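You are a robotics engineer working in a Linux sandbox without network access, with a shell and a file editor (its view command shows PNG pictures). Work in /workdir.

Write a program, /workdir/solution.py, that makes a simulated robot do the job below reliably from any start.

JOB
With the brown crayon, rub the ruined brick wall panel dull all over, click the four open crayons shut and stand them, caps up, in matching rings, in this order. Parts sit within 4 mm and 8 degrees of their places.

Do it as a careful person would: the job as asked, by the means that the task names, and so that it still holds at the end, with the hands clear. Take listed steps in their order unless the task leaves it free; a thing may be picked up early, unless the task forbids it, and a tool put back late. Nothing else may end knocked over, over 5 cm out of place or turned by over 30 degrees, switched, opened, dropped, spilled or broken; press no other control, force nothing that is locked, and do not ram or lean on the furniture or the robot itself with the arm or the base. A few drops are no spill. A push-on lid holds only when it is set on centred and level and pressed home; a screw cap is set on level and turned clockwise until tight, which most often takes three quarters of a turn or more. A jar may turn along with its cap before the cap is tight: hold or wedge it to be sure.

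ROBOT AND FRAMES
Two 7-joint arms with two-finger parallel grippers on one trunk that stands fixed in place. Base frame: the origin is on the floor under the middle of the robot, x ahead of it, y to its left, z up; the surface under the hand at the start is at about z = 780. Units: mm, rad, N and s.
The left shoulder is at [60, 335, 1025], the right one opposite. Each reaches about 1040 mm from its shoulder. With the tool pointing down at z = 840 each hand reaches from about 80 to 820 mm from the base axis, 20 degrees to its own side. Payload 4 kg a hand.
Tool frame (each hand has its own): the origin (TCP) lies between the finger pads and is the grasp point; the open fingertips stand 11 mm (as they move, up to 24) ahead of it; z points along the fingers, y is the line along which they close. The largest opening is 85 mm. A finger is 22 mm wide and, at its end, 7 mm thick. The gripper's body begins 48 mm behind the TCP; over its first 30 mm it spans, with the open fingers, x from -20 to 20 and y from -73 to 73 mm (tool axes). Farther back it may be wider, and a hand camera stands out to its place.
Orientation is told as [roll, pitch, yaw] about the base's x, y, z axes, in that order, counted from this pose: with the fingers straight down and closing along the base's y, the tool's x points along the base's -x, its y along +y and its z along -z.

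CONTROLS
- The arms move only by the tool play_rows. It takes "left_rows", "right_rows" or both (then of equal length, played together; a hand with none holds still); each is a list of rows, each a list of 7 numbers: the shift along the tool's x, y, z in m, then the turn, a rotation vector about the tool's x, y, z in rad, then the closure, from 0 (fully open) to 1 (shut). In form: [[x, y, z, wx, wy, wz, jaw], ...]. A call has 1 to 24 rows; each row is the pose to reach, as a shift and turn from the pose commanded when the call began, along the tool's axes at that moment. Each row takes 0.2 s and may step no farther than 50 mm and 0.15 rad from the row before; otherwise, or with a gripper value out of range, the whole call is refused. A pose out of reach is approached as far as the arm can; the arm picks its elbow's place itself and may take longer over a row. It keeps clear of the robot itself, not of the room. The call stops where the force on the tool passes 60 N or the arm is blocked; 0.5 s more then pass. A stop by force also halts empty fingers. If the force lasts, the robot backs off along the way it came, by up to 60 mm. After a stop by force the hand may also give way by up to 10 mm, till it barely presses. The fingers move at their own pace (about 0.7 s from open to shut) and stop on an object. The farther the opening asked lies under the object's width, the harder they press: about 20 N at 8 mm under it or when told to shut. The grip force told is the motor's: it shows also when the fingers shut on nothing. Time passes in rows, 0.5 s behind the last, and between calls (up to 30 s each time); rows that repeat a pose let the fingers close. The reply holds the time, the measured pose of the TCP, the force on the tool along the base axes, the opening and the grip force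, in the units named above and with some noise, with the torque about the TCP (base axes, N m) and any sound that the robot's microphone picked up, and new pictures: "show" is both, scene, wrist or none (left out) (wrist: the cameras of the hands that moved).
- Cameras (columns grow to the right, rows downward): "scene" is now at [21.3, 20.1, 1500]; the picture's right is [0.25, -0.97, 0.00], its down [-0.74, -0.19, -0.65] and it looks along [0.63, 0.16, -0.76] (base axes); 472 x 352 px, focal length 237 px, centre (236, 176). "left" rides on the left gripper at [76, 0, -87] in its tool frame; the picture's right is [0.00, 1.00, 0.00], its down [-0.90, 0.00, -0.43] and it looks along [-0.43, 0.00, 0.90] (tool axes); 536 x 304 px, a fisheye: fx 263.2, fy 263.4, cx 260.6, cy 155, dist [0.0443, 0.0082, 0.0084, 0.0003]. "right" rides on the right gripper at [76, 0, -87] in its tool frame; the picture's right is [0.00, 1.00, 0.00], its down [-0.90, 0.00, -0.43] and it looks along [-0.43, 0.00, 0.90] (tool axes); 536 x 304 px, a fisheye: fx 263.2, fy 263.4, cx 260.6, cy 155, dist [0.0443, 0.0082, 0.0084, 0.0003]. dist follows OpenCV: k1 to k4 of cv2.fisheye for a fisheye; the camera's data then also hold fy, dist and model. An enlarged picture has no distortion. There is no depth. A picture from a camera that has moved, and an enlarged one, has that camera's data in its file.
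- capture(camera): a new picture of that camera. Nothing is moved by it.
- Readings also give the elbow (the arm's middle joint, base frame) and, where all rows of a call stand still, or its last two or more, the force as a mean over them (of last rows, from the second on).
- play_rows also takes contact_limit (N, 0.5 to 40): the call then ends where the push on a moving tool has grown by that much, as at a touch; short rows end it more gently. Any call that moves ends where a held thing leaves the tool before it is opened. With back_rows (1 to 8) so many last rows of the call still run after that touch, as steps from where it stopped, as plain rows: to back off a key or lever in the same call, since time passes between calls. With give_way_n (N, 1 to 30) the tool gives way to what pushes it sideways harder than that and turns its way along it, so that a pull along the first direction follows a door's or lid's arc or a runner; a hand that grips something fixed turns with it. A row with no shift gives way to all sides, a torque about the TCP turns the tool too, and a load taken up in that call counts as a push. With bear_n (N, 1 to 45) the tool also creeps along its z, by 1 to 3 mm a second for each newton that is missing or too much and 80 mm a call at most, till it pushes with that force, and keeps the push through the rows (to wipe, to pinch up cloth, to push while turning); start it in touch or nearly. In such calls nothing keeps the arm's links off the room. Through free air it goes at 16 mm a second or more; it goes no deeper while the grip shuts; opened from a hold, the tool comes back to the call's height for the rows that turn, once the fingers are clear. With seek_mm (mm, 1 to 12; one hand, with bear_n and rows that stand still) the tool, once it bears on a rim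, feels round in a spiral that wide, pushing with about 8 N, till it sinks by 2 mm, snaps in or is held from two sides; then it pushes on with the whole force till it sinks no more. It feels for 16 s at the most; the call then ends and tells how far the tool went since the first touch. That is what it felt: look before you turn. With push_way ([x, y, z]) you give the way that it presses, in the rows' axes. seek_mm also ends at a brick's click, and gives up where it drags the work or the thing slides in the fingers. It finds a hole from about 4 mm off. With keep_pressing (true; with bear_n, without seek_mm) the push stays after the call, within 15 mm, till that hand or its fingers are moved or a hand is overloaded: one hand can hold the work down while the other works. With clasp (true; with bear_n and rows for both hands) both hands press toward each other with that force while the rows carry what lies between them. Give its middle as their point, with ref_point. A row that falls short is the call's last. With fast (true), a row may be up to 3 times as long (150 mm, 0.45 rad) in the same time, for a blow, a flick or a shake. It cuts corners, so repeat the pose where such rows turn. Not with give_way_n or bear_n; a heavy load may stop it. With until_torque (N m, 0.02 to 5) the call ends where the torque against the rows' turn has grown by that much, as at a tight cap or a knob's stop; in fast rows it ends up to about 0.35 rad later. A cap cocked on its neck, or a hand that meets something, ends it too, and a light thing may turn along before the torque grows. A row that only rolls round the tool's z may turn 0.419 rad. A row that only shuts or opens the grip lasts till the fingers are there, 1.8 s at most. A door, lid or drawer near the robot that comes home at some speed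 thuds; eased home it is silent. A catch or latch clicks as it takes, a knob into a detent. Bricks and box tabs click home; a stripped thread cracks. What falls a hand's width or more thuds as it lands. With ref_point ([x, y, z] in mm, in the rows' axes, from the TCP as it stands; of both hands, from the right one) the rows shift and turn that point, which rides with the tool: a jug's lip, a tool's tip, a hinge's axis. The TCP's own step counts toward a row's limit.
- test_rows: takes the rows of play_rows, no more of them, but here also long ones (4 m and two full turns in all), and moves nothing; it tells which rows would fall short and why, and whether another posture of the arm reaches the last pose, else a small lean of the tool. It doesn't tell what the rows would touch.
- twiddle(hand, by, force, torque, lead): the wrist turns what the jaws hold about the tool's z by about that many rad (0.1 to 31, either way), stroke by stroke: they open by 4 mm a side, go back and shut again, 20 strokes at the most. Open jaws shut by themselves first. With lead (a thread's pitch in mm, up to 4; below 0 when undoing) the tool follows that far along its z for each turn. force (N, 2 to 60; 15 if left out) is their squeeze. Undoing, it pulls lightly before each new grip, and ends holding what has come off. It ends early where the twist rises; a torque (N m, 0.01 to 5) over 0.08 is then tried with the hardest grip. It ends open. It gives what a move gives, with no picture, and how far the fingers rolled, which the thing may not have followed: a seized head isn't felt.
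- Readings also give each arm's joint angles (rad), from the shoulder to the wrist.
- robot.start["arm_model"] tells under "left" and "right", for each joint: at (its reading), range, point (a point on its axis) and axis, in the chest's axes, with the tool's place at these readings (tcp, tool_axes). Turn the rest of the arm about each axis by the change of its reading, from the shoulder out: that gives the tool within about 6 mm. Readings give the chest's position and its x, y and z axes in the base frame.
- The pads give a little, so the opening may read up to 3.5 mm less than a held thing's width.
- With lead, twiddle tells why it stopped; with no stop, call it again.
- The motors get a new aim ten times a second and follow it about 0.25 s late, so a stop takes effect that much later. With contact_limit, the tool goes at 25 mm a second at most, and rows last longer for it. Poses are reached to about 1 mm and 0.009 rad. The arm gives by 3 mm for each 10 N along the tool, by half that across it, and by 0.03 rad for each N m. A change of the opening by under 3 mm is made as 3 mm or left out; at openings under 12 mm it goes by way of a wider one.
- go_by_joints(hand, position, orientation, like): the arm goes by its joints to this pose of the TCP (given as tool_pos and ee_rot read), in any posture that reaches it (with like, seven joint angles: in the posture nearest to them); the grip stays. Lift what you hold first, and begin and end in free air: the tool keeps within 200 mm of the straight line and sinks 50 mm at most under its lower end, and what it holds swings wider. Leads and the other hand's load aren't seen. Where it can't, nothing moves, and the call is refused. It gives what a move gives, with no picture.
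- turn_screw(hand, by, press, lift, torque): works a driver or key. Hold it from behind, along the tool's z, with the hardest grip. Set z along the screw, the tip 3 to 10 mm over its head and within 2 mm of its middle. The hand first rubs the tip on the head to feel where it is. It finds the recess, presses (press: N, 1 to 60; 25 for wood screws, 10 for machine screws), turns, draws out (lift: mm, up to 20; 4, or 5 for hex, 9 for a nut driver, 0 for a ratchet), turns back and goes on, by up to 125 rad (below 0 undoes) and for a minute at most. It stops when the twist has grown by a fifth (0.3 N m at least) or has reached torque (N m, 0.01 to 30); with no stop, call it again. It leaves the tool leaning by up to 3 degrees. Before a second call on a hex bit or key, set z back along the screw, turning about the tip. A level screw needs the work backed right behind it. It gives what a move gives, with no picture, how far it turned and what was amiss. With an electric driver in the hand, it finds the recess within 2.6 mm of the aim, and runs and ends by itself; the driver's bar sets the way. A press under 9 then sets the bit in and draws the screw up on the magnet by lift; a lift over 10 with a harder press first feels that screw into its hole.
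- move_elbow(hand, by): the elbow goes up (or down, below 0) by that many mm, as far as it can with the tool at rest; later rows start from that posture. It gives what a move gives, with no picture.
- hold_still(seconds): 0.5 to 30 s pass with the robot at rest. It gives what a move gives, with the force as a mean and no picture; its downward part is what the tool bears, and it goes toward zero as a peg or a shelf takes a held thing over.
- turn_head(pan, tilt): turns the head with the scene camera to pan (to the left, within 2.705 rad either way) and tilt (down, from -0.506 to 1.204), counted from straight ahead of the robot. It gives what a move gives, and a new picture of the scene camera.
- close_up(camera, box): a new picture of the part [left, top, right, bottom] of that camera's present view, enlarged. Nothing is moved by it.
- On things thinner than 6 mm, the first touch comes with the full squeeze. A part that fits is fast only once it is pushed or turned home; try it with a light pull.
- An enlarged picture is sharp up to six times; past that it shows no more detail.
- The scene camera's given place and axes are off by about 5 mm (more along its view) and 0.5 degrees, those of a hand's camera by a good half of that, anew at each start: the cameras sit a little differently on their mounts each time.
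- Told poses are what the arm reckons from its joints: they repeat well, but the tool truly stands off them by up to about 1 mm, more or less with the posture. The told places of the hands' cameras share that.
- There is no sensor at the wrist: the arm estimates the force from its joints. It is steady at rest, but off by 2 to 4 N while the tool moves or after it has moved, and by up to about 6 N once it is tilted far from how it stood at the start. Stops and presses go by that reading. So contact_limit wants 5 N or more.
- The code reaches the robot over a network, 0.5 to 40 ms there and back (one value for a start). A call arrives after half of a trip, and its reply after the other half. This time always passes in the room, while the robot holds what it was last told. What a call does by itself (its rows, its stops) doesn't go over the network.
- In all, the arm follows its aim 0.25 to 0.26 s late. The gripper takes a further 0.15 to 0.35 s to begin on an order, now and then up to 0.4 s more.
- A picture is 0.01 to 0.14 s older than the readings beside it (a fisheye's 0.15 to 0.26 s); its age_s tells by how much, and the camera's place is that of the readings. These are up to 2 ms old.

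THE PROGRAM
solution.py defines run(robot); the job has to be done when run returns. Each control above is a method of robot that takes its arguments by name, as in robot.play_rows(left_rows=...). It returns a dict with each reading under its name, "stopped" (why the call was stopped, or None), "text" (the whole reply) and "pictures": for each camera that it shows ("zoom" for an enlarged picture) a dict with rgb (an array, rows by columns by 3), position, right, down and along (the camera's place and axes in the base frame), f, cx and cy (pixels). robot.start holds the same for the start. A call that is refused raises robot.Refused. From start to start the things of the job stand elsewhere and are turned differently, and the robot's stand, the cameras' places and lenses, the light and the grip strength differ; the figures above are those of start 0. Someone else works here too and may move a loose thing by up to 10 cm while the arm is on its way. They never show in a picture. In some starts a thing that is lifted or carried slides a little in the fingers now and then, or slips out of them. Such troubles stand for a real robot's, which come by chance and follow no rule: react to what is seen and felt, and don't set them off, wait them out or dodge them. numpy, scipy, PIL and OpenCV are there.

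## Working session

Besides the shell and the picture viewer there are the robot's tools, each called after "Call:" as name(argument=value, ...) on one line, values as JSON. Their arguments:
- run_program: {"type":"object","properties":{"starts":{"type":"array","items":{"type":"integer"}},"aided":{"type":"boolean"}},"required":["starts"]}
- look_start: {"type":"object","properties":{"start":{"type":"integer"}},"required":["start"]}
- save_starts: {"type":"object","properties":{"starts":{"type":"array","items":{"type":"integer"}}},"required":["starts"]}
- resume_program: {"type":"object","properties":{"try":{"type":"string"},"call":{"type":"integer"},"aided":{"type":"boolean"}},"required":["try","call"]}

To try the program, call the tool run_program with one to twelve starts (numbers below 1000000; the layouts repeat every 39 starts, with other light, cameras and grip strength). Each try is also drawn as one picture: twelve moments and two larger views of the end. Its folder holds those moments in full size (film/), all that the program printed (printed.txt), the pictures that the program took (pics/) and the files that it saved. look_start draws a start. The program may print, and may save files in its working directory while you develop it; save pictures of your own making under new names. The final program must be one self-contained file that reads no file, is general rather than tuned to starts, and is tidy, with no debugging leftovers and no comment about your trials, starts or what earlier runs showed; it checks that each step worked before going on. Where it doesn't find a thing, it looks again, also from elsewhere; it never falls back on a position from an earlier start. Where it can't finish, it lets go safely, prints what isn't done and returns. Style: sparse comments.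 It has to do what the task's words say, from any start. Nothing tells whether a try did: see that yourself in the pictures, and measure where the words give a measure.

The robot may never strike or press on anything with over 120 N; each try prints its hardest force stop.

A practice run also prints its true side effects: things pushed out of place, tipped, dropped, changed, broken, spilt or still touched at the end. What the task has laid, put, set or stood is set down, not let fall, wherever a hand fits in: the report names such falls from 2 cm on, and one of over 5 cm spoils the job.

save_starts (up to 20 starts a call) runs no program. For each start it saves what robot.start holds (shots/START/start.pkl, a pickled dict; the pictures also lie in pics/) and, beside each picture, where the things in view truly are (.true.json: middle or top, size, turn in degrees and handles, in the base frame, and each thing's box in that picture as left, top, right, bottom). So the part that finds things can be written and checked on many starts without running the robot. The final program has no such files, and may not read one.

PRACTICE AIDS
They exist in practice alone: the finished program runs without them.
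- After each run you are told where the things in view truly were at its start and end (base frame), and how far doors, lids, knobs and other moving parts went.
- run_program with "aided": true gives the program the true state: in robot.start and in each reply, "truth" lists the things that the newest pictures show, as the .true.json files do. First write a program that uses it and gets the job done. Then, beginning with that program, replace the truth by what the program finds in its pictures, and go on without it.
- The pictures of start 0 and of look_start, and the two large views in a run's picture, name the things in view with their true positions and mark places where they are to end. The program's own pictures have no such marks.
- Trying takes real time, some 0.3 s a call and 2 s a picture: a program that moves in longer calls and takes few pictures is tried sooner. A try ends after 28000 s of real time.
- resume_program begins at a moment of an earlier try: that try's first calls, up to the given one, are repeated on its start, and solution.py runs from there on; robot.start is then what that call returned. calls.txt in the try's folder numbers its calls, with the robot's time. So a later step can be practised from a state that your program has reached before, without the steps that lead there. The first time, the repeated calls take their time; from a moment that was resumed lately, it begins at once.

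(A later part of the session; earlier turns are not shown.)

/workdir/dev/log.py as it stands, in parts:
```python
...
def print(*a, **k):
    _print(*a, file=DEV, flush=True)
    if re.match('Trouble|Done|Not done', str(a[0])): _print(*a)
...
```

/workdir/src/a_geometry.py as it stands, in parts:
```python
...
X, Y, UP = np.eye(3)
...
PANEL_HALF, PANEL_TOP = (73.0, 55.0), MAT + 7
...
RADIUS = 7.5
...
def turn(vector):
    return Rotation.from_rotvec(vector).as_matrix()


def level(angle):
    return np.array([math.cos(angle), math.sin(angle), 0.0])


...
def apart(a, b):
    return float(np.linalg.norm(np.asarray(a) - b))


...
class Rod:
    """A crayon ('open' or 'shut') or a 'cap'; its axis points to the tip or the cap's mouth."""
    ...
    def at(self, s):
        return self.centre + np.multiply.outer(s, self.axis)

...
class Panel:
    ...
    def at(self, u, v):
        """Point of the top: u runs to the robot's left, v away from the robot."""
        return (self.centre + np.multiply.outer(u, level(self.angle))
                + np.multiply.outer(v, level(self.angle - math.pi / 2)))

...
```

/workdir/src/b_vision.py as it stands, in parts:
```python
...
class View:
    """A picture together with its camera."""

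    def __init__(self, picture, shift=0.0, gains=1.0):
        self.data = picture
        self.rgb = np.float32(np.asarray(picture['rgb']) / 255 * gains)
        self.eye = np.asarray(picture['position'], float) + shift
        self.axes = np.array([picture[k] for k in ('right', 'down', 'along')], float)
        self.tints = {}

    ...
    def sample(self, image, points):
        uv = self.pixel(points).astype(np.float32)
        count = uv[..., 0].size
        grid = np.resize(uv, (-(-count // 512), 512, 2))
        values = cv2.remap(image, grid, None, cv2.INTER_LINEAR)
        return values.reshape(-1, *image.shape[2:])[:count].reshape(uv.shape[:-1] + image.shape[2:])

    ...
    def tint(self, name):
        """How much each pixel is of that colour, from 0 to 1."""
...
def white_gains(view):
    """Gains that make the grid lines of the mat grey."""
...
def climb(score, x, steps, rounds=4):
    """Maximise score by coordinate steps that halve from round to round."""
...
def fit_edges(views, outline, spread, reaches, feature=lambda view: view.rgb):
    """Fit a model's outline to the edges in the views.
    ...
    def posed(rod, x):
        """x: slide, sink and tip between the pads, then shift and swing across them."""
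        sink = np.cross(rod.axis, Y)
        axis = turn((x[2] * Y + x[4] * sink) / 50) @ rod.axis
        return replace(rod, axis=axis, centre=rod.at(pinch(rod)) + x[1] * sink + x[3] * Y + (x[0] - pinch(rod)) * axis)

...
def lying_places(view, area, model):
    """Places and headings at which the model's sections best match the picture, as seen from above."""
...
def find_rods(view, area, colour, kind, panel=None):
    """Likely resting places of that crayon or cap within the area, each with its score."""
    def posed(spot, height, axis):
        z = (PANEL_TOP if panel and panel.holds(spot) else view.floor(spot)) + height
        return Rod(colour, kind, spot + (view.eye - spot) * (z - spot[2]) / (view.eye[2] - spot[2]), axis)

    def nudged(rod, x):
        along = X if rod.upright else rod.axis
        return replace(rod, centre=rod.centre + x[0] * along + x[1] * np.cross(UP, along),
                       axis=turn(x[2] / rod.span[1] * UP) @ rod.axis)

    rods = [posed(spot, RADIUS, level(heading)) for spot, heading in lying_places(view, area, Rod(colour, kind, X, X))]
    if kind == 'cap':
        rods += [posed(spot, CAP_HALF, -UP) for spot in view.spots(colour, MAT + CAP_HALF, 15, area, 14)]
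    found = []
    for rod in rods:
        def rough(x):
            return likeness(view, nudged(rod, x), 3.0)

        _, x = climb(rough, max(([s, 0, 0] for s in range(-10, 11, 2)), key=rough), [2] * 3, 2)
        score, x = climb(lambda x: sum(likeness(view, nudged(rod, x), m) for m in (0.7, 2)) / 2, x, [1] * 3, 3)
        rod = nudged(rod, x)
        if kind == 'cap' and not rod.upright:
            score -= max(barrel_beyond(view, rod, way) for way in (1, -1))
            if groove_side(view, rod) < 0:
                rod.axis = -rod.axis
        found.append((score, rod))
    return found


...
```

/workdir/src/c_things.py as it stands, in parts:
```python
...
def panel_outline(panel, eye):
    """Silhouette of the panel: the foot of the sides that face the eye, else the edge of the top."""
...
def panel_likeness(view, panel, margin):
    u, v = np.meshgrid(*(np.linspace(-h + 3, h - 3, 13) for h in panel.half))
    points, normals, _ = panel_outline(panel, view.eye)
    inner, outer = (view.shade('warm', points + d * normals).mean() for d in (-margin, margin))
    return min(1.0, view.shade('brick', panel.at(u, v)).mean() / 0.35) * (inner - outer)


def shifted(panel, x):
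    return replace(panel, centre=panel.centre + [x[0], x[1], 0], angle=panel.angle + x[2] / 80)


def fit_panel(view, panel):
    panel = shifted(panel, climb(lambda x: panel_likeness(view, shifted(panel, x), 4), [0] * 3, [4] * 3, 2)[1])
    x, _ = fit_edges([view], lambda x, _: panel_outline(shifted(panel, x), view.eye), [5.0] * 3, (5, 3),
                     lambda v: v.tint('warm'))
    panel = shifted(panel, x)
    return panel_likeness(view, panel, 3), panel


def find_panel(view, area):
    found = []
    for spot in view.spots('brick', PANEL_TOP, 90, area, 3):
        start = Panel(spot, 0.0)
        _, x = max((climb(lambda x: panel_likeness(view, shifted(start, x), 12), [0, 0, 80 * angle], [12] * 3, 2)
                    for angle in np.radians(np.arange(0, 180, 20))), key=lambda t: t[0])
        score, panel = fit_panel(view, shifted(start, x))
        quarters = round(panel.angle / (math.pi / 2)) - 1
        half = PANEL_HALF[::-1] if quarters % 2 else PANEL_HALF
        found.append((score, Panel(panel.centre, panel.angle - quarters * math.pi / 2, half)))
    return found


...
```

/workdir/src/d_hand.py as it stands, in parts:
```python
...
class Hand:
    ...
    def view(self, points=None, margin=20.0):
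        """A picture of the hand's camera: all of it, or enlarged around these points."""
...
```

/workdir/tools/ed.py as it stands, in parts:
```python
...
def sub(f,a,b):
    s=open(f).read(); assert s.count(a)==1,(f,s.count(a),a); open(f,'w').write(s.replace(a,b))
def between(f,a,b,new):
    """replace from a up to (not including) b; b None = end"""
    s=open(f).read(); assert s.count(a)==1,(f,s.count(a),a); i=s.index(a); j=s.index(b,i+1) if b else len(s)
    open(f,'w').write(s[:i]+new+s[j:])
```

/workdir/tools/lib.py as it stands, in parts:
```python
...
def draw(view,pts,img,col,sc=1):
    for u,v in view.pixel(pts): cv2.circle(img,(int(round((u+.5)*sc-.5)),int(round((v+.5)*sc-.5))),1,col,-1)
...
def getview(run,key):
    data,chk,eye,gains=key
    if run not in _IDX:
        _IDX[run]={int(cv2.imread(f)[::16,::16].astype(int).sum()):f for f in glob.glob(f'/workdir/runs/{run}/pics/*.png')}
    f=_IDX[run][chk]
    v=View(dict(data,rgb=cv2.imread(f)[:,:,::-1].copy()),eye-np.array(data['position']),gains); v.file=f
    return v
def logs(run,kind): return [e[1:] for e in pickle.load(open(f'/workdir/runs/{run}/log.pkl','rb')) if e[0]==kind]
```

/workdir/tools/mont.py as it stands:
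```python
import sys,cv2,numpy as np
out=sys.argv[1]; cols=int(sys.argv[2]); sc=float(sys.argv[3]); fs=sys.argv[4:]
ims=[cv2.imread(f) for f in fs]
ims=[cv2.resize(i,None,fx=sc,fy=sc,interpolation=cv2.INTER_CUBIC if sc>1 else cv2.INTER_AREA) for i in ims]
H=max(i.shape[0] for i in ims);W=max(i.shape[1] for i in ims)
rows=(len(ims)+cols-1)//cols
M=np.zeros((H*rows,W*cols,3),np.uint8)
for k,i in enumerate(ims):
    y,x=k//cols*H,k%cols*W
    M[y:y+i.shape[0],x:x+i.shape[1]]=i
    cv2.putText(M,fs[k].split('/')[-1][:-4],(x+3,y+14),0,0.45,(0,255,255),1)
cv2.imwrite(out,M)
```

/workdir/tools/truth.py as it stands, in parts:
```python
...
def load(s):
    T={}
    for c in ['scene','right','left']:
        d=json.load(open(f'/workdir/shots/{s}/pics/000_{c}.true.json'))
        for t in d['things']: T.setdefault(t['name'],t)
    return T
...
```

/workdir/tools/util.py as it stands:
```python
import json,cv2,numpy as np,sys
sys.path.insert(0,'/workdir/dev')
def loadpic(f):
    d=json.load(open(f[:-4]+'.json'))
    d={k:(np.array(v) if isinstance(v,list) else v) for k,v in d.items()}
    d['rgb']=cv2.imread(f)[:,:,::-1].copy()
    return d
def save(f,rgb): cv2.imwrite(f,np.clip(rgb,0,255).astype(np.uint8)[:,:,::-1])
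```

Call:
resume_program(try="033_start131", call=30, aided=true)

```text
start 131: the program ran to its end; ended at 162 s after 50 calls; force stops 0; side effects: brick panel is still touched; crayon brown is still touched; picture: runs/034_start131/film.png
truly, at the start (base frame, mm): brown crayon middle [579.0, -104.0, 794.0], turned -128.0 degrees; ruined brick wall panel middle [714.0, -45.0, 790.0], turned -104.0 degrees; crayon stand middle [710.0, 195.0, 810.0], turned -90.0 degrees; red crayon middle [605.0, 165.0, 794.0], turned 0.0 degrees; green crayon middle [550.0, 165.0, 794.0], turned 0.0 degrees; yellow crayon middle [825.0, -170.0, 794.0], turned 0.0 degrees; red crayon cap middle [680.0, 90.0, 794.0], turned 90.0 degrees; brown crayon cap middle [680.0, -190.0, 806.0], turned -90.0 degrees; green crayon cap middle [565.0, 40.0, 794.0], turned 90.0 degrees; yellow crayon cap middle [750.0, -160.0, 794.0], turned 90.0 degrees; wet paste panel middle [570.0, -325.0, 782.0], turned -96.0 degrees; brown crayon twist knob middle [547.0, -144.0, 794.0], turned to 1260.0 degrees (shut 0.0, open 1260.0); green crayon twist knob middle [550.0, 217.0, 794.0], turned to 630.0 degrees (shut 0.0, open 1260.0); green crayon stick middle [550.0, 126.0, 794.0], slid to 14.0 (shut 0.0, open 28.0); red crayon twist knob middle [605.0, 217.0, 794.0], turned to 630.0 degrees (shut 0.0, open 1260.0); red crayon stick middle [605.0, 126.0, 794.0], slid to 14.0 (shut 0.0, open 28.0)
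truly, at the end (base frame, mm): brown crayon middle [672.0, -24.0, 863.0], turned 20.0 degrees; ruined brick wall panel middle [714.0, -45.0, 790.0], turned -104.0 degrees; crayon stand middle [710.0, 195.0, 810.0], turned -90.0 degrees; red crayon middle [605.0, 165.0, 794.0], turned 0.0 degrees; green crayon middle [550.0, 165.0, 794.0], turned 0.0 degrees; yellow crayon middle [825.0, -170.0, 794.0], turned 0.0 degrees; red crayon cap middle [680.0, 90.0, 794.0], turned 90.0 degrees; brown crayon cap middle [680.0, -190.0, 806.0], turned -90.0 degrees; green crayon cap middle [565.0, 40.0, 794.0], turned 90.0 degrees; yellow crayon cap middle [750.0, -160.0, 794.0], turned 90.0 degrees; brown crayon stick middle [667.0, -26.0, 810.0], slid to 27.9 (shut 0.0, open 28.0); glass craft mat middle [695.0, 0.0, 783.0], turned -90.0 degrees; brown crayon twist knob middle [677.0, -22.0, 915.0], turned to 1257.1 degrees (shut 0.0, open 1260.0); practice brick panel middle [828.0, 20.0, 788.0], turned -93.0 degrees; weathered brick panel middle [815.0, 160.0, 788.0], turned -86.0 degrees; red crayon stick middle [605.0, 126.0, 794.0], slid to 14.0 (shut 0.0, open 28.0)
truly, parts that move: brown crayon twist knob turns from 0 (shut) to 1260 (open) degrees: 1260 at the start, 1257.1 to 1260 on the way, 1257.1 at the end; green crayon twist knob turns from 0 (shut) to 1260 (open) degrees: 630 at the start, 630 to 630 on the way, 630 at the end; green crayon stick slides from 0 (shut) to 28 (open) mm: 14 at the start, 14 to 14 on the way, 14 at the end; red crayon twist knob turns from 0 (shut) to 1260 (open) degrees: 630 at the start, 630 to 630 on the way, 630 at the end; red crayon stick slides from 0 (shut) to 28 (open) mm: 14 at the start, 14 to 14 on the way, 14 at the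 end; heat tool switch slides from 0 (shut) to 14 (open) mm: 0 at the start, 0 to 0 on the way, 0 at the end; brown crayon stick slides from 0 (shut) to 28 (open) mm: 28 at the start, 27.9 to 28 on the way, 27.9 at the end
Traceback (most recent call last):
  File "solution.py", line 1609, in g
    r = f(self, *a, **k)
  File "solution.py", line 1337, in rub
    hand.bear([(flat(p) + height * UP, R) for p, R in (pose(u, v, skew) for u, v in lane)], force)
    ~~~~~~~~~^^^^^^^^^^^^^^^^^^^^^^^^^^^^^^^^^^^^^^^^^^^^^^^^^^^^^^^^^^^^^^^^^^^^^^^^^^^^^^^^^^^^^
  File "solution.py", line 1756, in bear
    if n['n'] > 6: raise SystemExit('enough')
                   ^^^^^^^^^^^^^^^^^^^^^^^^^^
SystemExit: enough
```

```bash
cd /workdir; cat runs/034_start131/dev.txt | cut -c1-250; ls runs/034_start131/pics | grep png | tr '\n' ' '
```

```text
[30 81s] == rub right
[36 88s] look right brown crayon True sc 0.92 [ 580.6 -103.7  793.5] 51 err [0.5 1.  1.2] axerr [-0.1 -0.3 -0.1]
[40 96s]   feel right True short [-0.2  0.2  8.3] z 811.2 F [1.6 3.  1.3] [1.6 3.1 3.3] 
[43 99s] took right brown crayon roll 0.0 gap 14.5 21.3 [-19.1   0.    7.2] [7.1 0.  7.1] q [-0.4  0.9 -0.8  2.  -0.2 -0.2  1.1]
[48 110s] look left panel True sc 0.74 [713.5 -40.1 793. ] 75.9 err [-0.5  4.9]
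[51 118s]   feel left True short [0.9 0.6 9.2] z 816.5 F [-0.8  1.6 -1. ] [ 1.2  2.9 -1.6] 
[53 119s] stays True [714.2 -39.9 793. ] 75.9 err [0.2 5.1]
[54 119s]   tight right None 0.6 0.9
[59 128s] idle 0.6
[59 128s]   q [-0.1  1.3 -0.7  0.8 -0.1  1.1  1.6] [ 0.7  0.7  0.5  1.8  1.  -0.2  1.9]
[62 129s]    held brown crayon n2 sc 0.69 prior-true [-1.8 -1.  -0.3  1.8 -0.1] fit-true [-1.2 -1.4 -0.4  0.9 -0.4] 28.0
[66 134s]   feel right True short [ 0.3  0.3 25.4] z 856.5 F [1.4 2.  0.9] [0.4 1.7 1.1] 
[68 138s] lane [648.5 -30.6 856.2] [-0.2 -0.8  3.6] FL [-3.7  5.6 14.4] panel [714.0, -45.0, 790.0] -104.0 tip [ -4.9 -54.    2.8] held [-1.6 -0.1  0.   4.4  1.9]
[70 142s] lane [ 645.2 -104.   856. ] [0.2 4.5 3.2] FL [-3.5  5.7 14.4] panel [714.0, -45.0, 790.0] -104.0 tip [ 64.6 -39.8   2.7] held [-1.4 -0.6 -0.8  4.1  0.5]
[72 146s] lane [648.9 -30.  856.2] [-0.2  0.8  5.5] FL [-3.5  5.7 14.3] panel [714.0, -45.0, 790.0] -104.0 tip [ -5.5 -55.4   2.9] held [-1.4 -0.3 -0.4  5.9  1.5]
[74 150s] lane [ 659.8 -107.   856.1] [0.  4.  4.4] FL [-3.5  5.6 14.3] panel [714.0, -45.0, 790.0] -104.0 tip [ 65.6 -25.3   2.9] held [-1.3 -1.4 -0.2  5.9  0.9]
[76 154s] lane [649.2 -30.9 855.8] [0.2 0.7 4.9] FL [-3.6  5.6 14.3] panel [714.0, -45.0, 790.0] -104.0 tip [ -5.5 -54.3   2.9] held [-1.  -0.9 -0.3  5.8  0.7]
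[78 158s] lane [ 674.7 -111.8  856.2] [-0.7  4.8  4.6] FL [-3.4  5.5 14.3] panel [714.0, -45.0, 790.0] -104.0 tip [ 66.3 -10.3   2.9] held [-1.4 -1.3 -0.2  6.1  0.2]
[80 162s] lane [652.4 -31.4 855.9] [1.8 0.4 4.1] FL [-3.4  5.6 14.3] panel [714.0, -45.0, 790.0] -104.0 tip [ -5.8 -52.    2.9] held [-1.2 -0.4 -0.2  6.3 -0. ]
[80 162s] END [] set() set()
042_zoom.png 049_zoom.png 065_zoom.png 071_left.png 080_zoom.png 081_zoom.png 082_left.png 083_right.png 089_right.png 091_right.png 094_right.png 096_right.png 099_right.png 101_right.png 103_right.png 
```

```bash
cd /workdir; python3 tools/mont.py view/a.png 2 1.5 runs/034_start131/pics/{071_left,082_left,083_right,094_right}.png; grep -h "tight" runs/033_*/dev.txt | sed -E 's/^\[[^]]*\] +//' | awk '{$1=""; print}' | sort | cut -c1-120 | head -90; cat /tmp/ev_old.txt
```

```text
 left red crayon Grip(s=8.0, slant=0.0, ahead=1, roll=0.0) -0.5
 left red crayon Grip(s=8.0, slant=0.0, ahead=1, roll=0.0) -0.5
 left red crayon Grip(s=8.0, slant=0.0, ahead=1, roll=0.0) -0.5
 left red crayon Grip(s=8.0, slant=0.0, ahead=1, roll=0.0) -0.6
 left red crayon Grip(s=8.0, slant=0.0, ahead=1, roll=0.0) -0.6
 left red crayon Grip(s=8.0, slant=0.0, ahead=1, roll=0.0) -0.6
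 left red crayon Grip(s=8.0, slant=0.0, ahead=1, roll=0.0) -0.7
 left red crayon Grip(s=8.0, slant=0.0, ahead=1, roll=0.0) -0.7
 left red crayon Grip(s=8.0, slant=0.0, ahead=1, roll=0.0) -0.7
 left red crayon Grip(s=8.0, slant=0.0, ahead=1, roll=0.0) -0.7
 left red crayon Grip(s=8.0, slant=0.0, ahead=1, roll=0.0) -0.7
 left red crayon Grip(s=8.0, slant=0.0, ahead=1, roll=0.0) -0.7
 left red crayon Grip(s=8.0, slant=0.0, ahead=1, roll=0.0) -1.0
 left red crayon Grip(s=8.0, slant=0.0, ahead=1, roll=0.0) -1.0
 left red crayon Grip(s=8.0, slant=0.0, ahead=1, roll=0.0) -1.0
 left red crayon Grip(s=8.0, slant=0.0, ahead=1, roll=0.0) -1.0
 left red crayon Grip(s=8.0, slant=0.0, ahead=1, roll=0.0) -1.1
 left red crayon Grip(s=8.0, slant=0.0, ahead=1, roll=0.0) -1.1
 left red crayon Grip(s=8.0, slant=0.0, ahead=1, roll=0.0) -1.1
 left red crayon Grip(s=8.0, slant=0.0, ahead=1, roll=0.0) -1.1
 left red crayon Grip(s=8.0, slant=0.0, ahead=1, roll=0.0) -1.1
 left red crayon Grip(s=8.0, slant=0.0, ahead=1, roll=0.0) -1.1
 left red crayon Grip(s=8.0, slant=0.0, ahead=1, roll=0.0) -1.1
 left red crayon Grip(s=8.0, slant=0.0, ahead=1, roll=0.0) -1.1
 left red crayon Grip(s=8.0, slant=0.0, ahead=1, roll=0.0) -1.1
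 left red crayon Grip(s=8.0, slant=0.0, ahead=1, roll=0.0) -1.1
 left red crayon Grip(s=8.0, slant=0.0, ahead=1, roll=0.0) -1.1
 left red crayon Grip(s=8.0, slant=0.0, ahead=1, roll=0.0) -1.1
 left red crayon Grip(s=8.0, slant=0.0, ahead=1, roll=0.0) -1.1
 left red crayon Grip(s=8.0, slant=0.0, ahead=1, roll=0.0) -1.1
 left red crayon Grip(s=8.0, slant=0.0, ahead=1, roll=0.0) -1.1
 left red crayon Grip(s=8.0, slant=0.0, ahead=1, roll=0.0) -1.1
 left red crayon Grip(s=8.0, slant=0.0, ahead=1, roll=0.0) -1.2
 left red crayon Grip(s=8.0, slant=0.0, ahead=1, roll=0.0) -1.2
 left red crayon Grip(s=8.0, slant=0.0, ahead=1, roll=0.0) -1.2
 right None 0.3 -1.1
 right None 0.3 -1.7
 right None 0.3 -2.4
 right None 0.3 -3.0
 right None 0.3 -4.0
 right None 0.3 1.3
 right None 0.3 1.5
 right None 0.3 2.4
 right None 0.45 -0.9
 right None 0.45 -1.4
 right None 0.8 0.7
 right None 0.8 1.4
```

View /workdir/view/a.png

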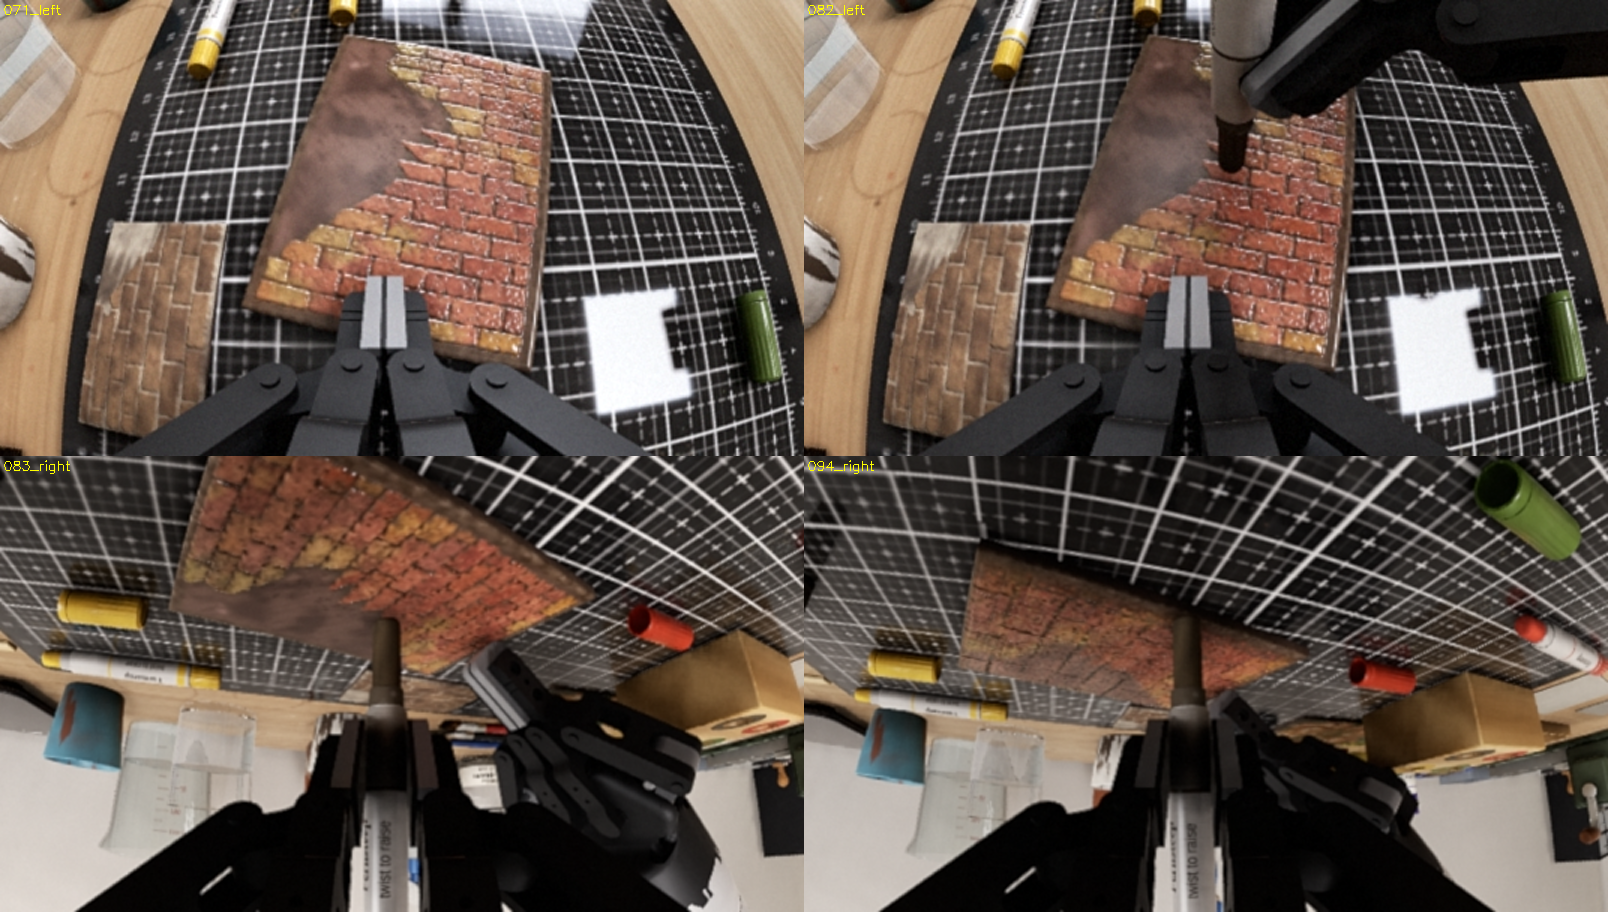

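```bash
cd /workdir; cat > tools/tp131.py <<'E'
exec(open('/workdir/tools/lib.py').read())
run='034_start131'
keys,P,T=logs(run,'panel')[0]
v=getview(run,keys[0])
f=f'/workdir/runs/{run}/pics/071_left.png'
v=View(dict(keys[0][0],rgb=cv2.imread(f)[:,:,::-1].copy()),keys[0][2]-np.array(keys[0][0]['position']),keys[0][3])
est=Panel(**P); true=Panel(np.array([*T['centre'][:2],PANEL_TOP]),math.radians(T['yaw']+180))
sc=3
ims=[]
for img in (v.rgb,np.dstack([v.tint('warm')]*3)):
    im=np.ascontiguousarray(cv2.resize(np.uint8(np.clip(img,0,1)*255),None,fx=sc,fy=sc,interpolation=cv2.INTER_CUBIC))
    draw(v,panel_outline(est,v.eye)[0],im,(0,255,255),sc); draw(v,panel_outline(true,v.eye)[0],im,(0,255,0),sc)
    ims.append(im[:,400:1250])
save('/workdir/view/a.png',np.hstack(ims))
print(v.eye,true.centre)
E
python3 tools/tp131.py
```

```text
[727.48  38.88 932.34] [714. -45. 793.]
```

View /workdir/view/a.png

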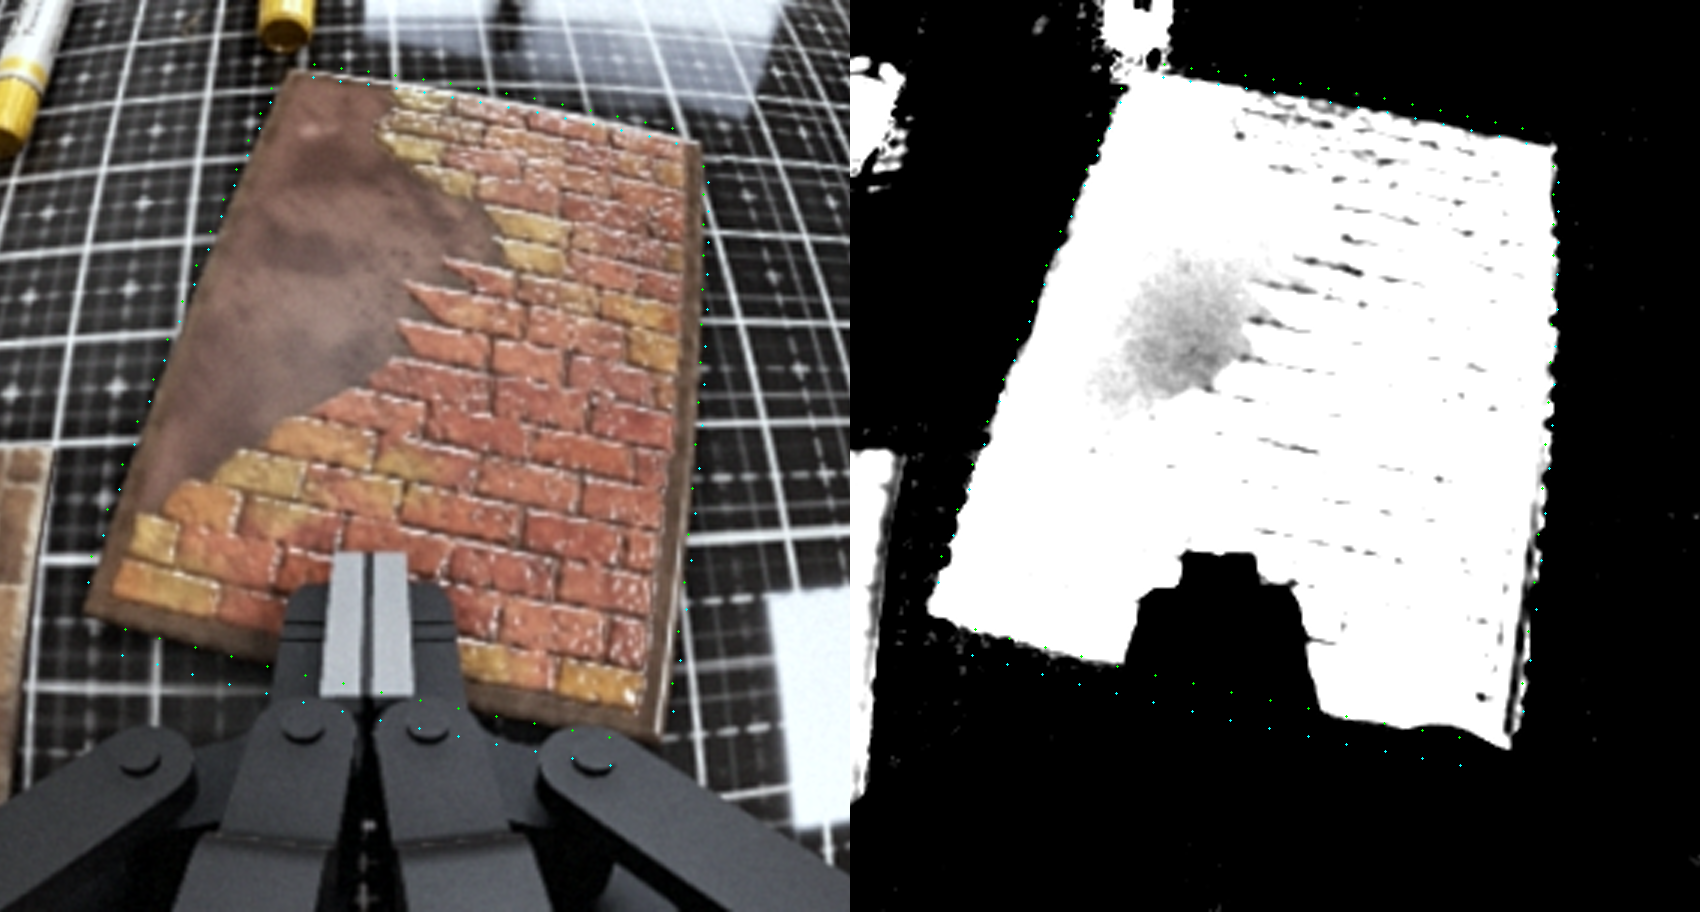

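```bash
cd /workdir; cat tools/pv6.py; python3 - <<'E'
import json,glob
for f in glob.glob('/workdir/shots/0/pics/*.true.json')[:1]+glob.glob('/workdir/shots/0/*.true.json')[:1]:
    for t in (lambda d: d if isinstance(d,list) else d.get('things',d))(json.load(open(f))):
        if 'ruined' in str(t): print(t)
E
cat /tmp/ev_old.txt
```

```text
exec(open('/workdir/tools/lib.py').read())
import re,os
rows=[]
for run in sys.argv[1:]:
    t=open(f'/workdir/runs/{run}/dev.txt').read()
    st=re.findall(r'stays \w+ \[\s*(\S+)\s+(\S+)\s+\S+\s*\] (\S+)',t)[-1]
    P=Panel(np.array([float(st[0]),float(st[1]),793.]),math.radians(float(st[2])))
    u,v=np.meshgrid(np.arange(78,-78,-0.36),np.arange(60,-60,-0.36))
    for side in ('left','right'):
      ims=[]
      for f in sorted(glob.glob(f'/workdir/runs/{run}/pics/*_{side}.png')):
        V=View(loadpic(f))
        if V.eye[2]<950 and apart(V.eye,P.centre)<230 and V.sees(P.centre):
            im=np.uint8(np.clip(V.sample(V.rgb,P.at(u,v))*1.25,0,1)*255).copy()
            cv2.putText(im,run[4:]+' '+os.path.basename(f)[:5],(2,12),0,0.45,(255,255,0),1); ims.append(im)
      ims=(ims+[ims[0]*0]*4)[:4]; rows.append(np.hstack(ims))
cv2.imwrite('/tmp/pv.png',np.vstack(rows)[:,:,::-1])
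{'name': 'ruined brick wall panel', 'centre': [664.0, 55.0, 790.0], 'size': [146.0, 110.0, 6.0], 'yaw': -104.0, 'tilt': 0, 'foot_top_z': [786.0, 793.0], 'box': [244, 156, 289, 188]}
```

```bash
cd /workdir; cat > tools/tp2.py <<'E'
exec(open('/workdir/tools/lib.py').read())
import re
ims=[]
for run,f,k in (('033_start131','023_zoom',0),('033_start131','024_zoom',0),('034_start131','071_left',0),('034_start131','083_right',1)):
    d=loadpic(f'/workdir/runs/{run}/pics/{f}.png')
    keys,P,T=logs('034_start131','panel')[0]
    true=Panel(np.array([*T['centre'][:2],792.5]),math.radians(T['yaw']+180))
    sh=np.array([[0.3,1.8,0],[-2.8,1.7,-1.6]][k])
    ax=np.array([d[q] for q in ('right','down','along')]); R=ax.T@np.array([[0,1,0],[-0.903,0,-0.431],[-0.431,0,0.903]])
    V=View(d,R@sh if 'zoom' not in f else 0)
    u,v=np.meshgrid(np.arange(85,-85,-0.2),np.arange(65,-65,-0.2))
    im=np.uint8(np.clip(V.sample(V.rgb,true.at(u,v))*1.1,0,1)*255).copy()
    for m,c in ((0,(0,255,0)),(5,(0,255,255))):
        cv2.rectangle(im,(int((12+m)*5),int((10+m)*5)),(int((158-m)*5),int((120-m)*5)),c,1)
    print(f,V.eye); ims.append(im)
save('/workdir/view/a.png',np.vstack([np.hstack(ims[:2]),np.hstack(ims[2:])]))
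E
python3 tools/tp2.py
```

```text
023_zoom [ 513.4  149.7 1157. ]
024_zoom [ 513.4  149.7 1157. ]
071_left [727.39  38.84 932.31]
083_right [588.5  -84.71 876.61]
```

View /workdir/view/a.png

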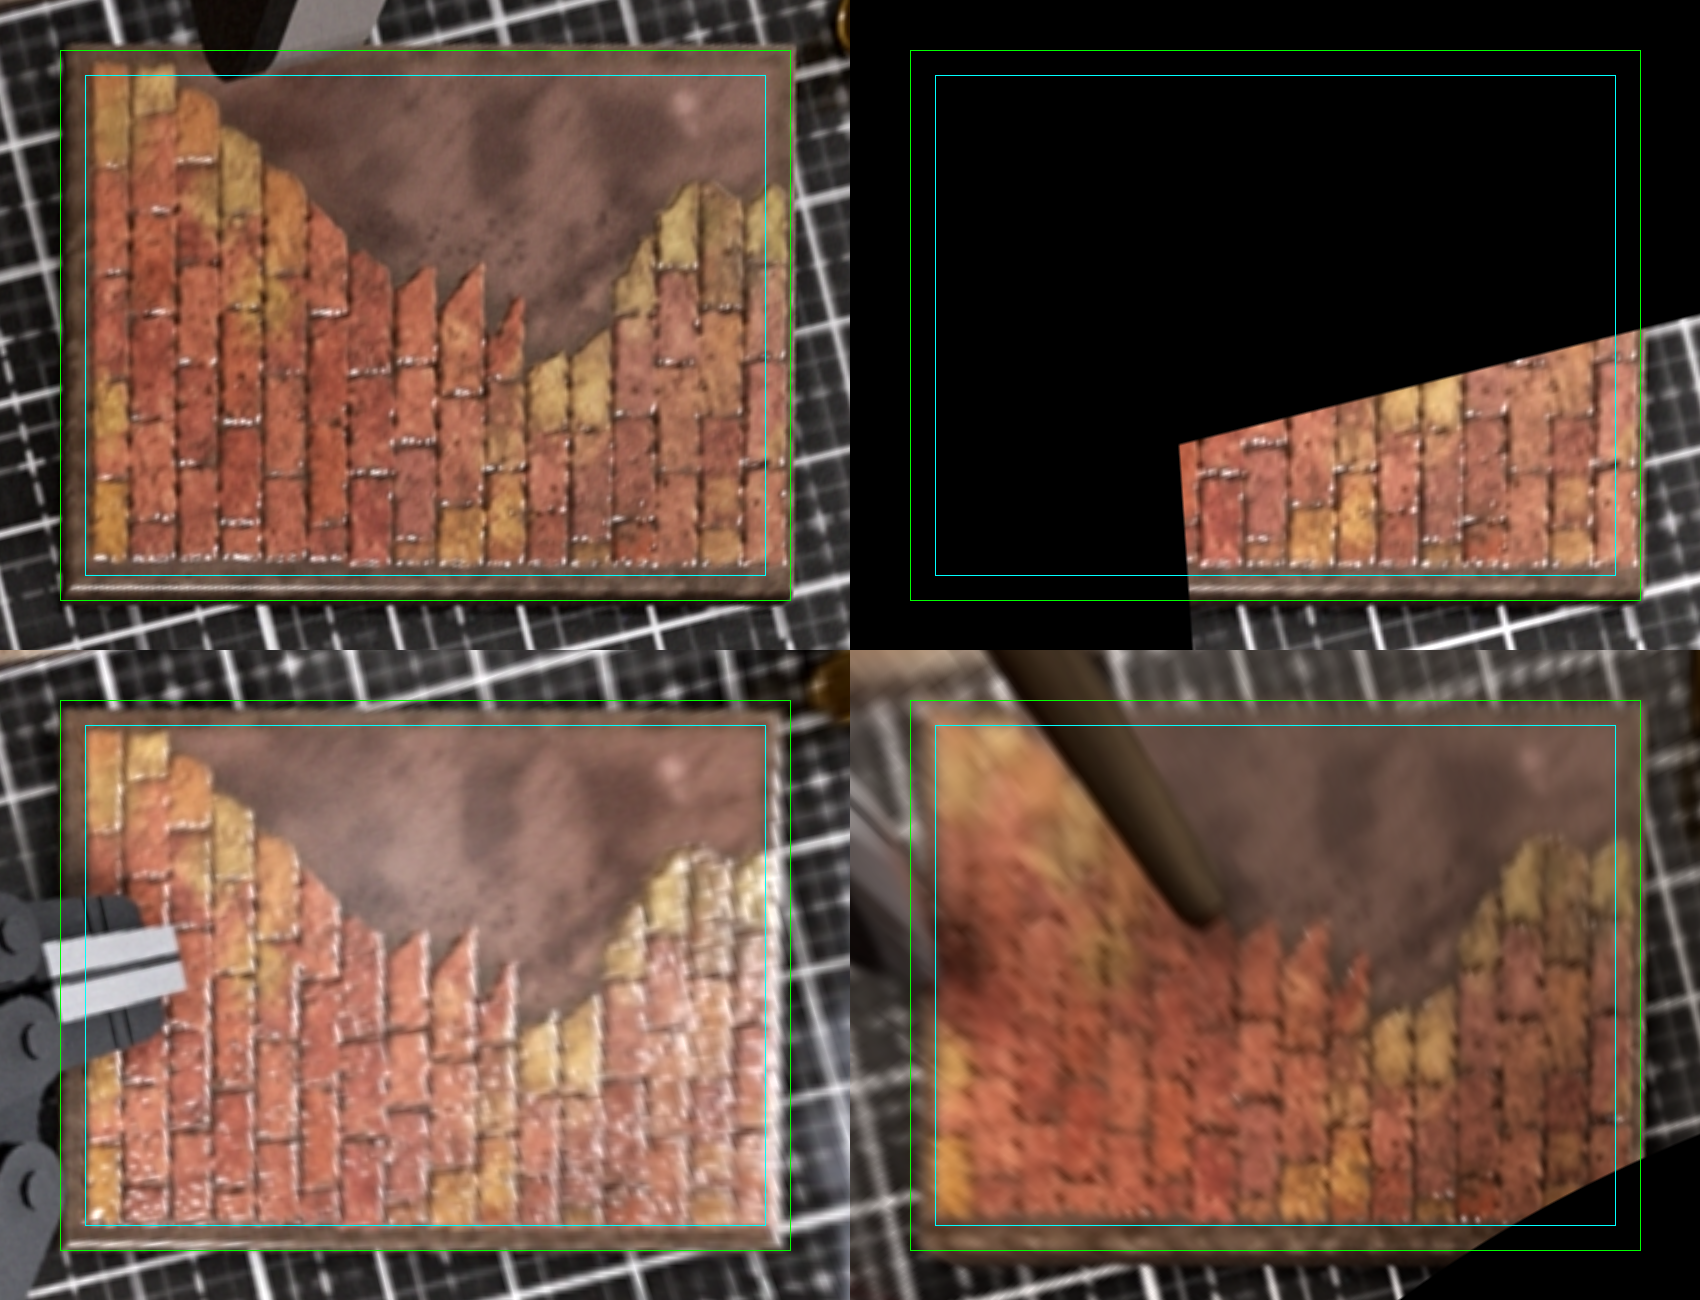

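```bash
cd /workdir; cat /tmp/ev_old.txt; cat runs/033_start131/pics/071_left.json | cut -c1-600; cat > tools/evp.py <<'E'
exec(open('/workdir/tools/lib.py').read())
import re,os,json
cv2.setNumThreads(1)
def cases():
    out=[]
    for run in sorted(glob.glob('/workdir/runs/03[0-3]_*')):
        if not os.path.exists(run+'/dev.txt'): continue
        t=open(run+'/dev.txt').read()
        num=lambda s: np.array([float(x) for x in s.split()])
        sh={m[0]:num(m[1]) for m in re.findall(r'calib (\w+) \[([^\]]*)\]',t)}
        st=[(num(a),float(b),num(c)) for a,b,c in re.findall(r'stays \w+ \[([^\]]*)\] (\S+) err \[([^\]]*)\]',t)]
        if not st or len(sh)<2: continue
        true=[a[:2]-c for a,b,c in st]
        if np.ptp(true,axis=0).max()>2.1: continue
        P=Panel(np.array([*np.mean(true,0),PANEL_TOP]),math.radians(76))
        for side in ('left','right'):
            fs=[]
            for f in sorted(glob.glob(f'{run}/pics/*_{side}.png')):
                d=json.load(open(f[:-3]+'json'))
                if d['position'][2]<950 and apart(d['position'],P.centre)<230: fs.append(f)
            for f in fs[:1]+fs[3:4]:
                d=loadpic(f)
                ax=np.array([d[q] for q in ('right','down','along')]); R=ax.T@np.array([[0,1,0],[-0.903,0,-0.431],[-0.431,0,0.903]])
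                v=View(d,R@sh[side]); v=View(d,R@sh[side],white_gains(v))
                out.append((f[14:],side,v,P))
    return out
def fit2(view, panel, spread, feat=lambda v: v.tint('warm'), shrink=0):
    panel = shifted(panel, climb(lambda x: panel_likeness(view, shifted(panel, x), 4), [0] * 3, [4] * 3, 2)[1])
    x, _ = fit_edges([view], lambda x, _: panel_outline(replace(shifted(panel, x),half=np.array(panel.half)+x[3:]-shrink), view.eye), [5.0] * 3+[spread]*2, (5, 3), feat)
    return shifted(panel, x),x[3:]
C=cases(); print(len(C))
def both(v): return np.dstack([v.tint('warm'),np.sqrt(v.rgb.max(2))])
for name,f in (('now',lambda v,P:(fit_panel(v,P)[1],np.zeros(2))),('free',lambda v,P:fit2(v,P,4.0)),('shrink',lambda v,P:fit2(v,P,0.01,shrink=1.3)),('free+shrink',lambda v,P:fit2(v,P,3.0,shrink=1.3)),('both',lambda v,P:fit2(v,P,3.0,both,1.0))):
    rng=np.random.default_rng(0); E=[]
    for fn,side,v,P in C:
        p,sz=f(v,shifted(P,rng.uniform(-4,4,3)*[1,1,0.3]))
        E.append([side=='left',*(turn(-P.angle*UP)@(p.centre-P.centre))[:2],math.degrees(p.angle-P.angle),*sz])
    E=np.array(E)
    for s in (1,0): m=E[E[:,0]==s,1:]; print(name,'left' if s else 'right','mean',m.mean(0),'sd',m.std(0),'max',np.abs(m).max(0)[:3])
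E
OMP_NUM_THREADS=1 python3 tools/evp.py
```

```text
147
now left mean [ 1.49 -0.3  -0.26  0.    0.  ] sd [2.11 0.66 0.35 0.   0.  ] max [5.9  2.05 1.08]
now right mean [ 0.59  0.45 -0.15  0.    0.  ] sd [1.04 0.8  0.24 0.   0.  ] max [3.46 2.55 0.75]
free left mean [ 0.84 -0.34 -0.17 -0.92  0.2 ] sd [1.29 0.61 0.26 0.99 0.27] max [3.26 2.05 0.83]
free right mean [ 0.62  0.49 -0.15  0.1   0.16] sd [1.03 0.79 0.21 0.42 0.22] max [3.13 2.58 0.69]
shrink left mean [ 0.67 -0.73 -0.1   0.    0.  ] sd [1.79 1.02 0.97 0.   0.  ] max [4.33 3.1  1.95]
shrink right mean [ 1.43  0.71 -0.74  0.    0.  ] sd [1.25 1.35 0.78 0.   0.  ] max [4.75 3.96 2.55]
free+shrink left mean [ 0.81 -0.34 -0.16  0.33  1.5 ] sd [1.38 0.61 0.27 0.9  0.28] max [3.36 2.05 0.83]
free+shrink right mean [ 0.79  0.49 -0.15  1.2   1.45] sd [1.21 0.79 0.21 0.53 0.22] max [3.85 2.58 0.59]
both left mean [ 0.83 -0.34 -0.18  0.07  1.19] sd [1.34 0.61 0.27 0.91 0.28] max [3.37 2.05 0.74]
both right mean [ 1.06  0.48 -0.16  0.64  1.14] sd [1.51 0.79 0.21 0.72 0.22] max [5.66 2.58 0.65]cat: runs/033_start131/pics/071_left.json: No such file or directory
```

```bash
cd /workdir; cat > /tmp/e.py <<'E'
exec(open('/workdir/tools/ed.py').read())
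between(C,'def fit_panel(view, panel):','def find_panel','''def fit_panel(view, panel):
    """Glare may hide an edge, so the outline's size is left free too."""
    def outline(x, _):
        return panel_outline(replace(shifted(panel, x), half=x[3:] + panel.half), view.eye)

    panel = shifted(panel, climb(lambda x: panel_likeness(view, shifted(panel, x), 4), [0] * 3, [4] * 3, 2)[1])
    panel = shifted(panel, fit_edges([view], outline, [5.0] * 3 + [4.0] * 2, (5, 3), lambda v: v.tint('warm'))[0])
    return panel_likeness(view, panel, 3), panel


''')
sub(B,"""        self.rgb = np.float32(np.asarray(picture['rgb']) / 255 * gains)
""","""        rgb = np.asarray(picture['rgb']) / 255 * gains
        self.rgb = np.float32(rgb * max(1.0, 0.75 / max(np.percentile(rgb.max(2), 98), 0.3)))
""")
sub(B,'''    """A picture together with its camera."""''','''    """A picture, brightened if it is dark, together with its camera."""''')
sub(B,"""    rods = [posed(spot, RADIUS, level(heading)) for spot, heading in lying_places(view, area, Rod(colour, kind, X, X))]
""","""    rods = [posed(spot, RADIUS, way * level(heading)) for spot, heading in lying_places(view, area, Rod(colour, kind, X, X))
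            for way in ((1,) if kind == 'cap' else (1, -1))]
""")
E
cat tools/ed.py; python3 /tmp/e.py; sed -n 22,36p src/c_things.py; cat /tmp/ev_old.txt; ps aux | grep evall | head
```

```text
A,B,C,D,J=['/workdir/src/'+f for f in ('a_geometry.py','b_vision.py','c_things.py','d_hand.py','e_job.py')]
def sub(f,a,b):
    s=open(f).read(); assert s.count(a)==1,(f,s.count(a),a); open(f,'w').write(s.replace(a,b))
def between(f,a,b,new):
    """replace from a up to (not including) b; b None = end"""
    s=open(f).read(); assert s.count(a)==1,(f,s.count(a),a); i=s.index(a); j=s.index(b,i+1) if b else len(s)
    open(f,'w').write(s[:i]+new+s[j:])
    return min(1.0, view.shade('brick', panel.at(u, v)).mean() / 0.35) * (inner - outer)


def shifted(panel, x):
    return replace(panel, centre=panel.centre + [x[0], x[1], 0], angle=panel.angle + x[2] / 80)


def fit_panel(view, panel):
    """Glare may hide an edge, so the outline's size is left free too."""
    def outline(x, _):
        return panel_outline(replace(shifted(panel, x), half=x[3:] + panel.half), view.eye)

    panel = shifted(panel, climb(lambda x: panel_likeness(view, shifted(panel, x), 4), [0] * 3, [4] * 3, 2)[1])
    panel = shifted(panel, fit_edges([view], outline, [5.0] * 3 + [4.0] * 2, (5, 3), lambda v: v.tint('warm'))[0])
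    return panel_likeness(view, panel, 3), panel
agent     9374  0.0  0.0   4320  2652 ?        S    09:15   0:00 grep evall
```

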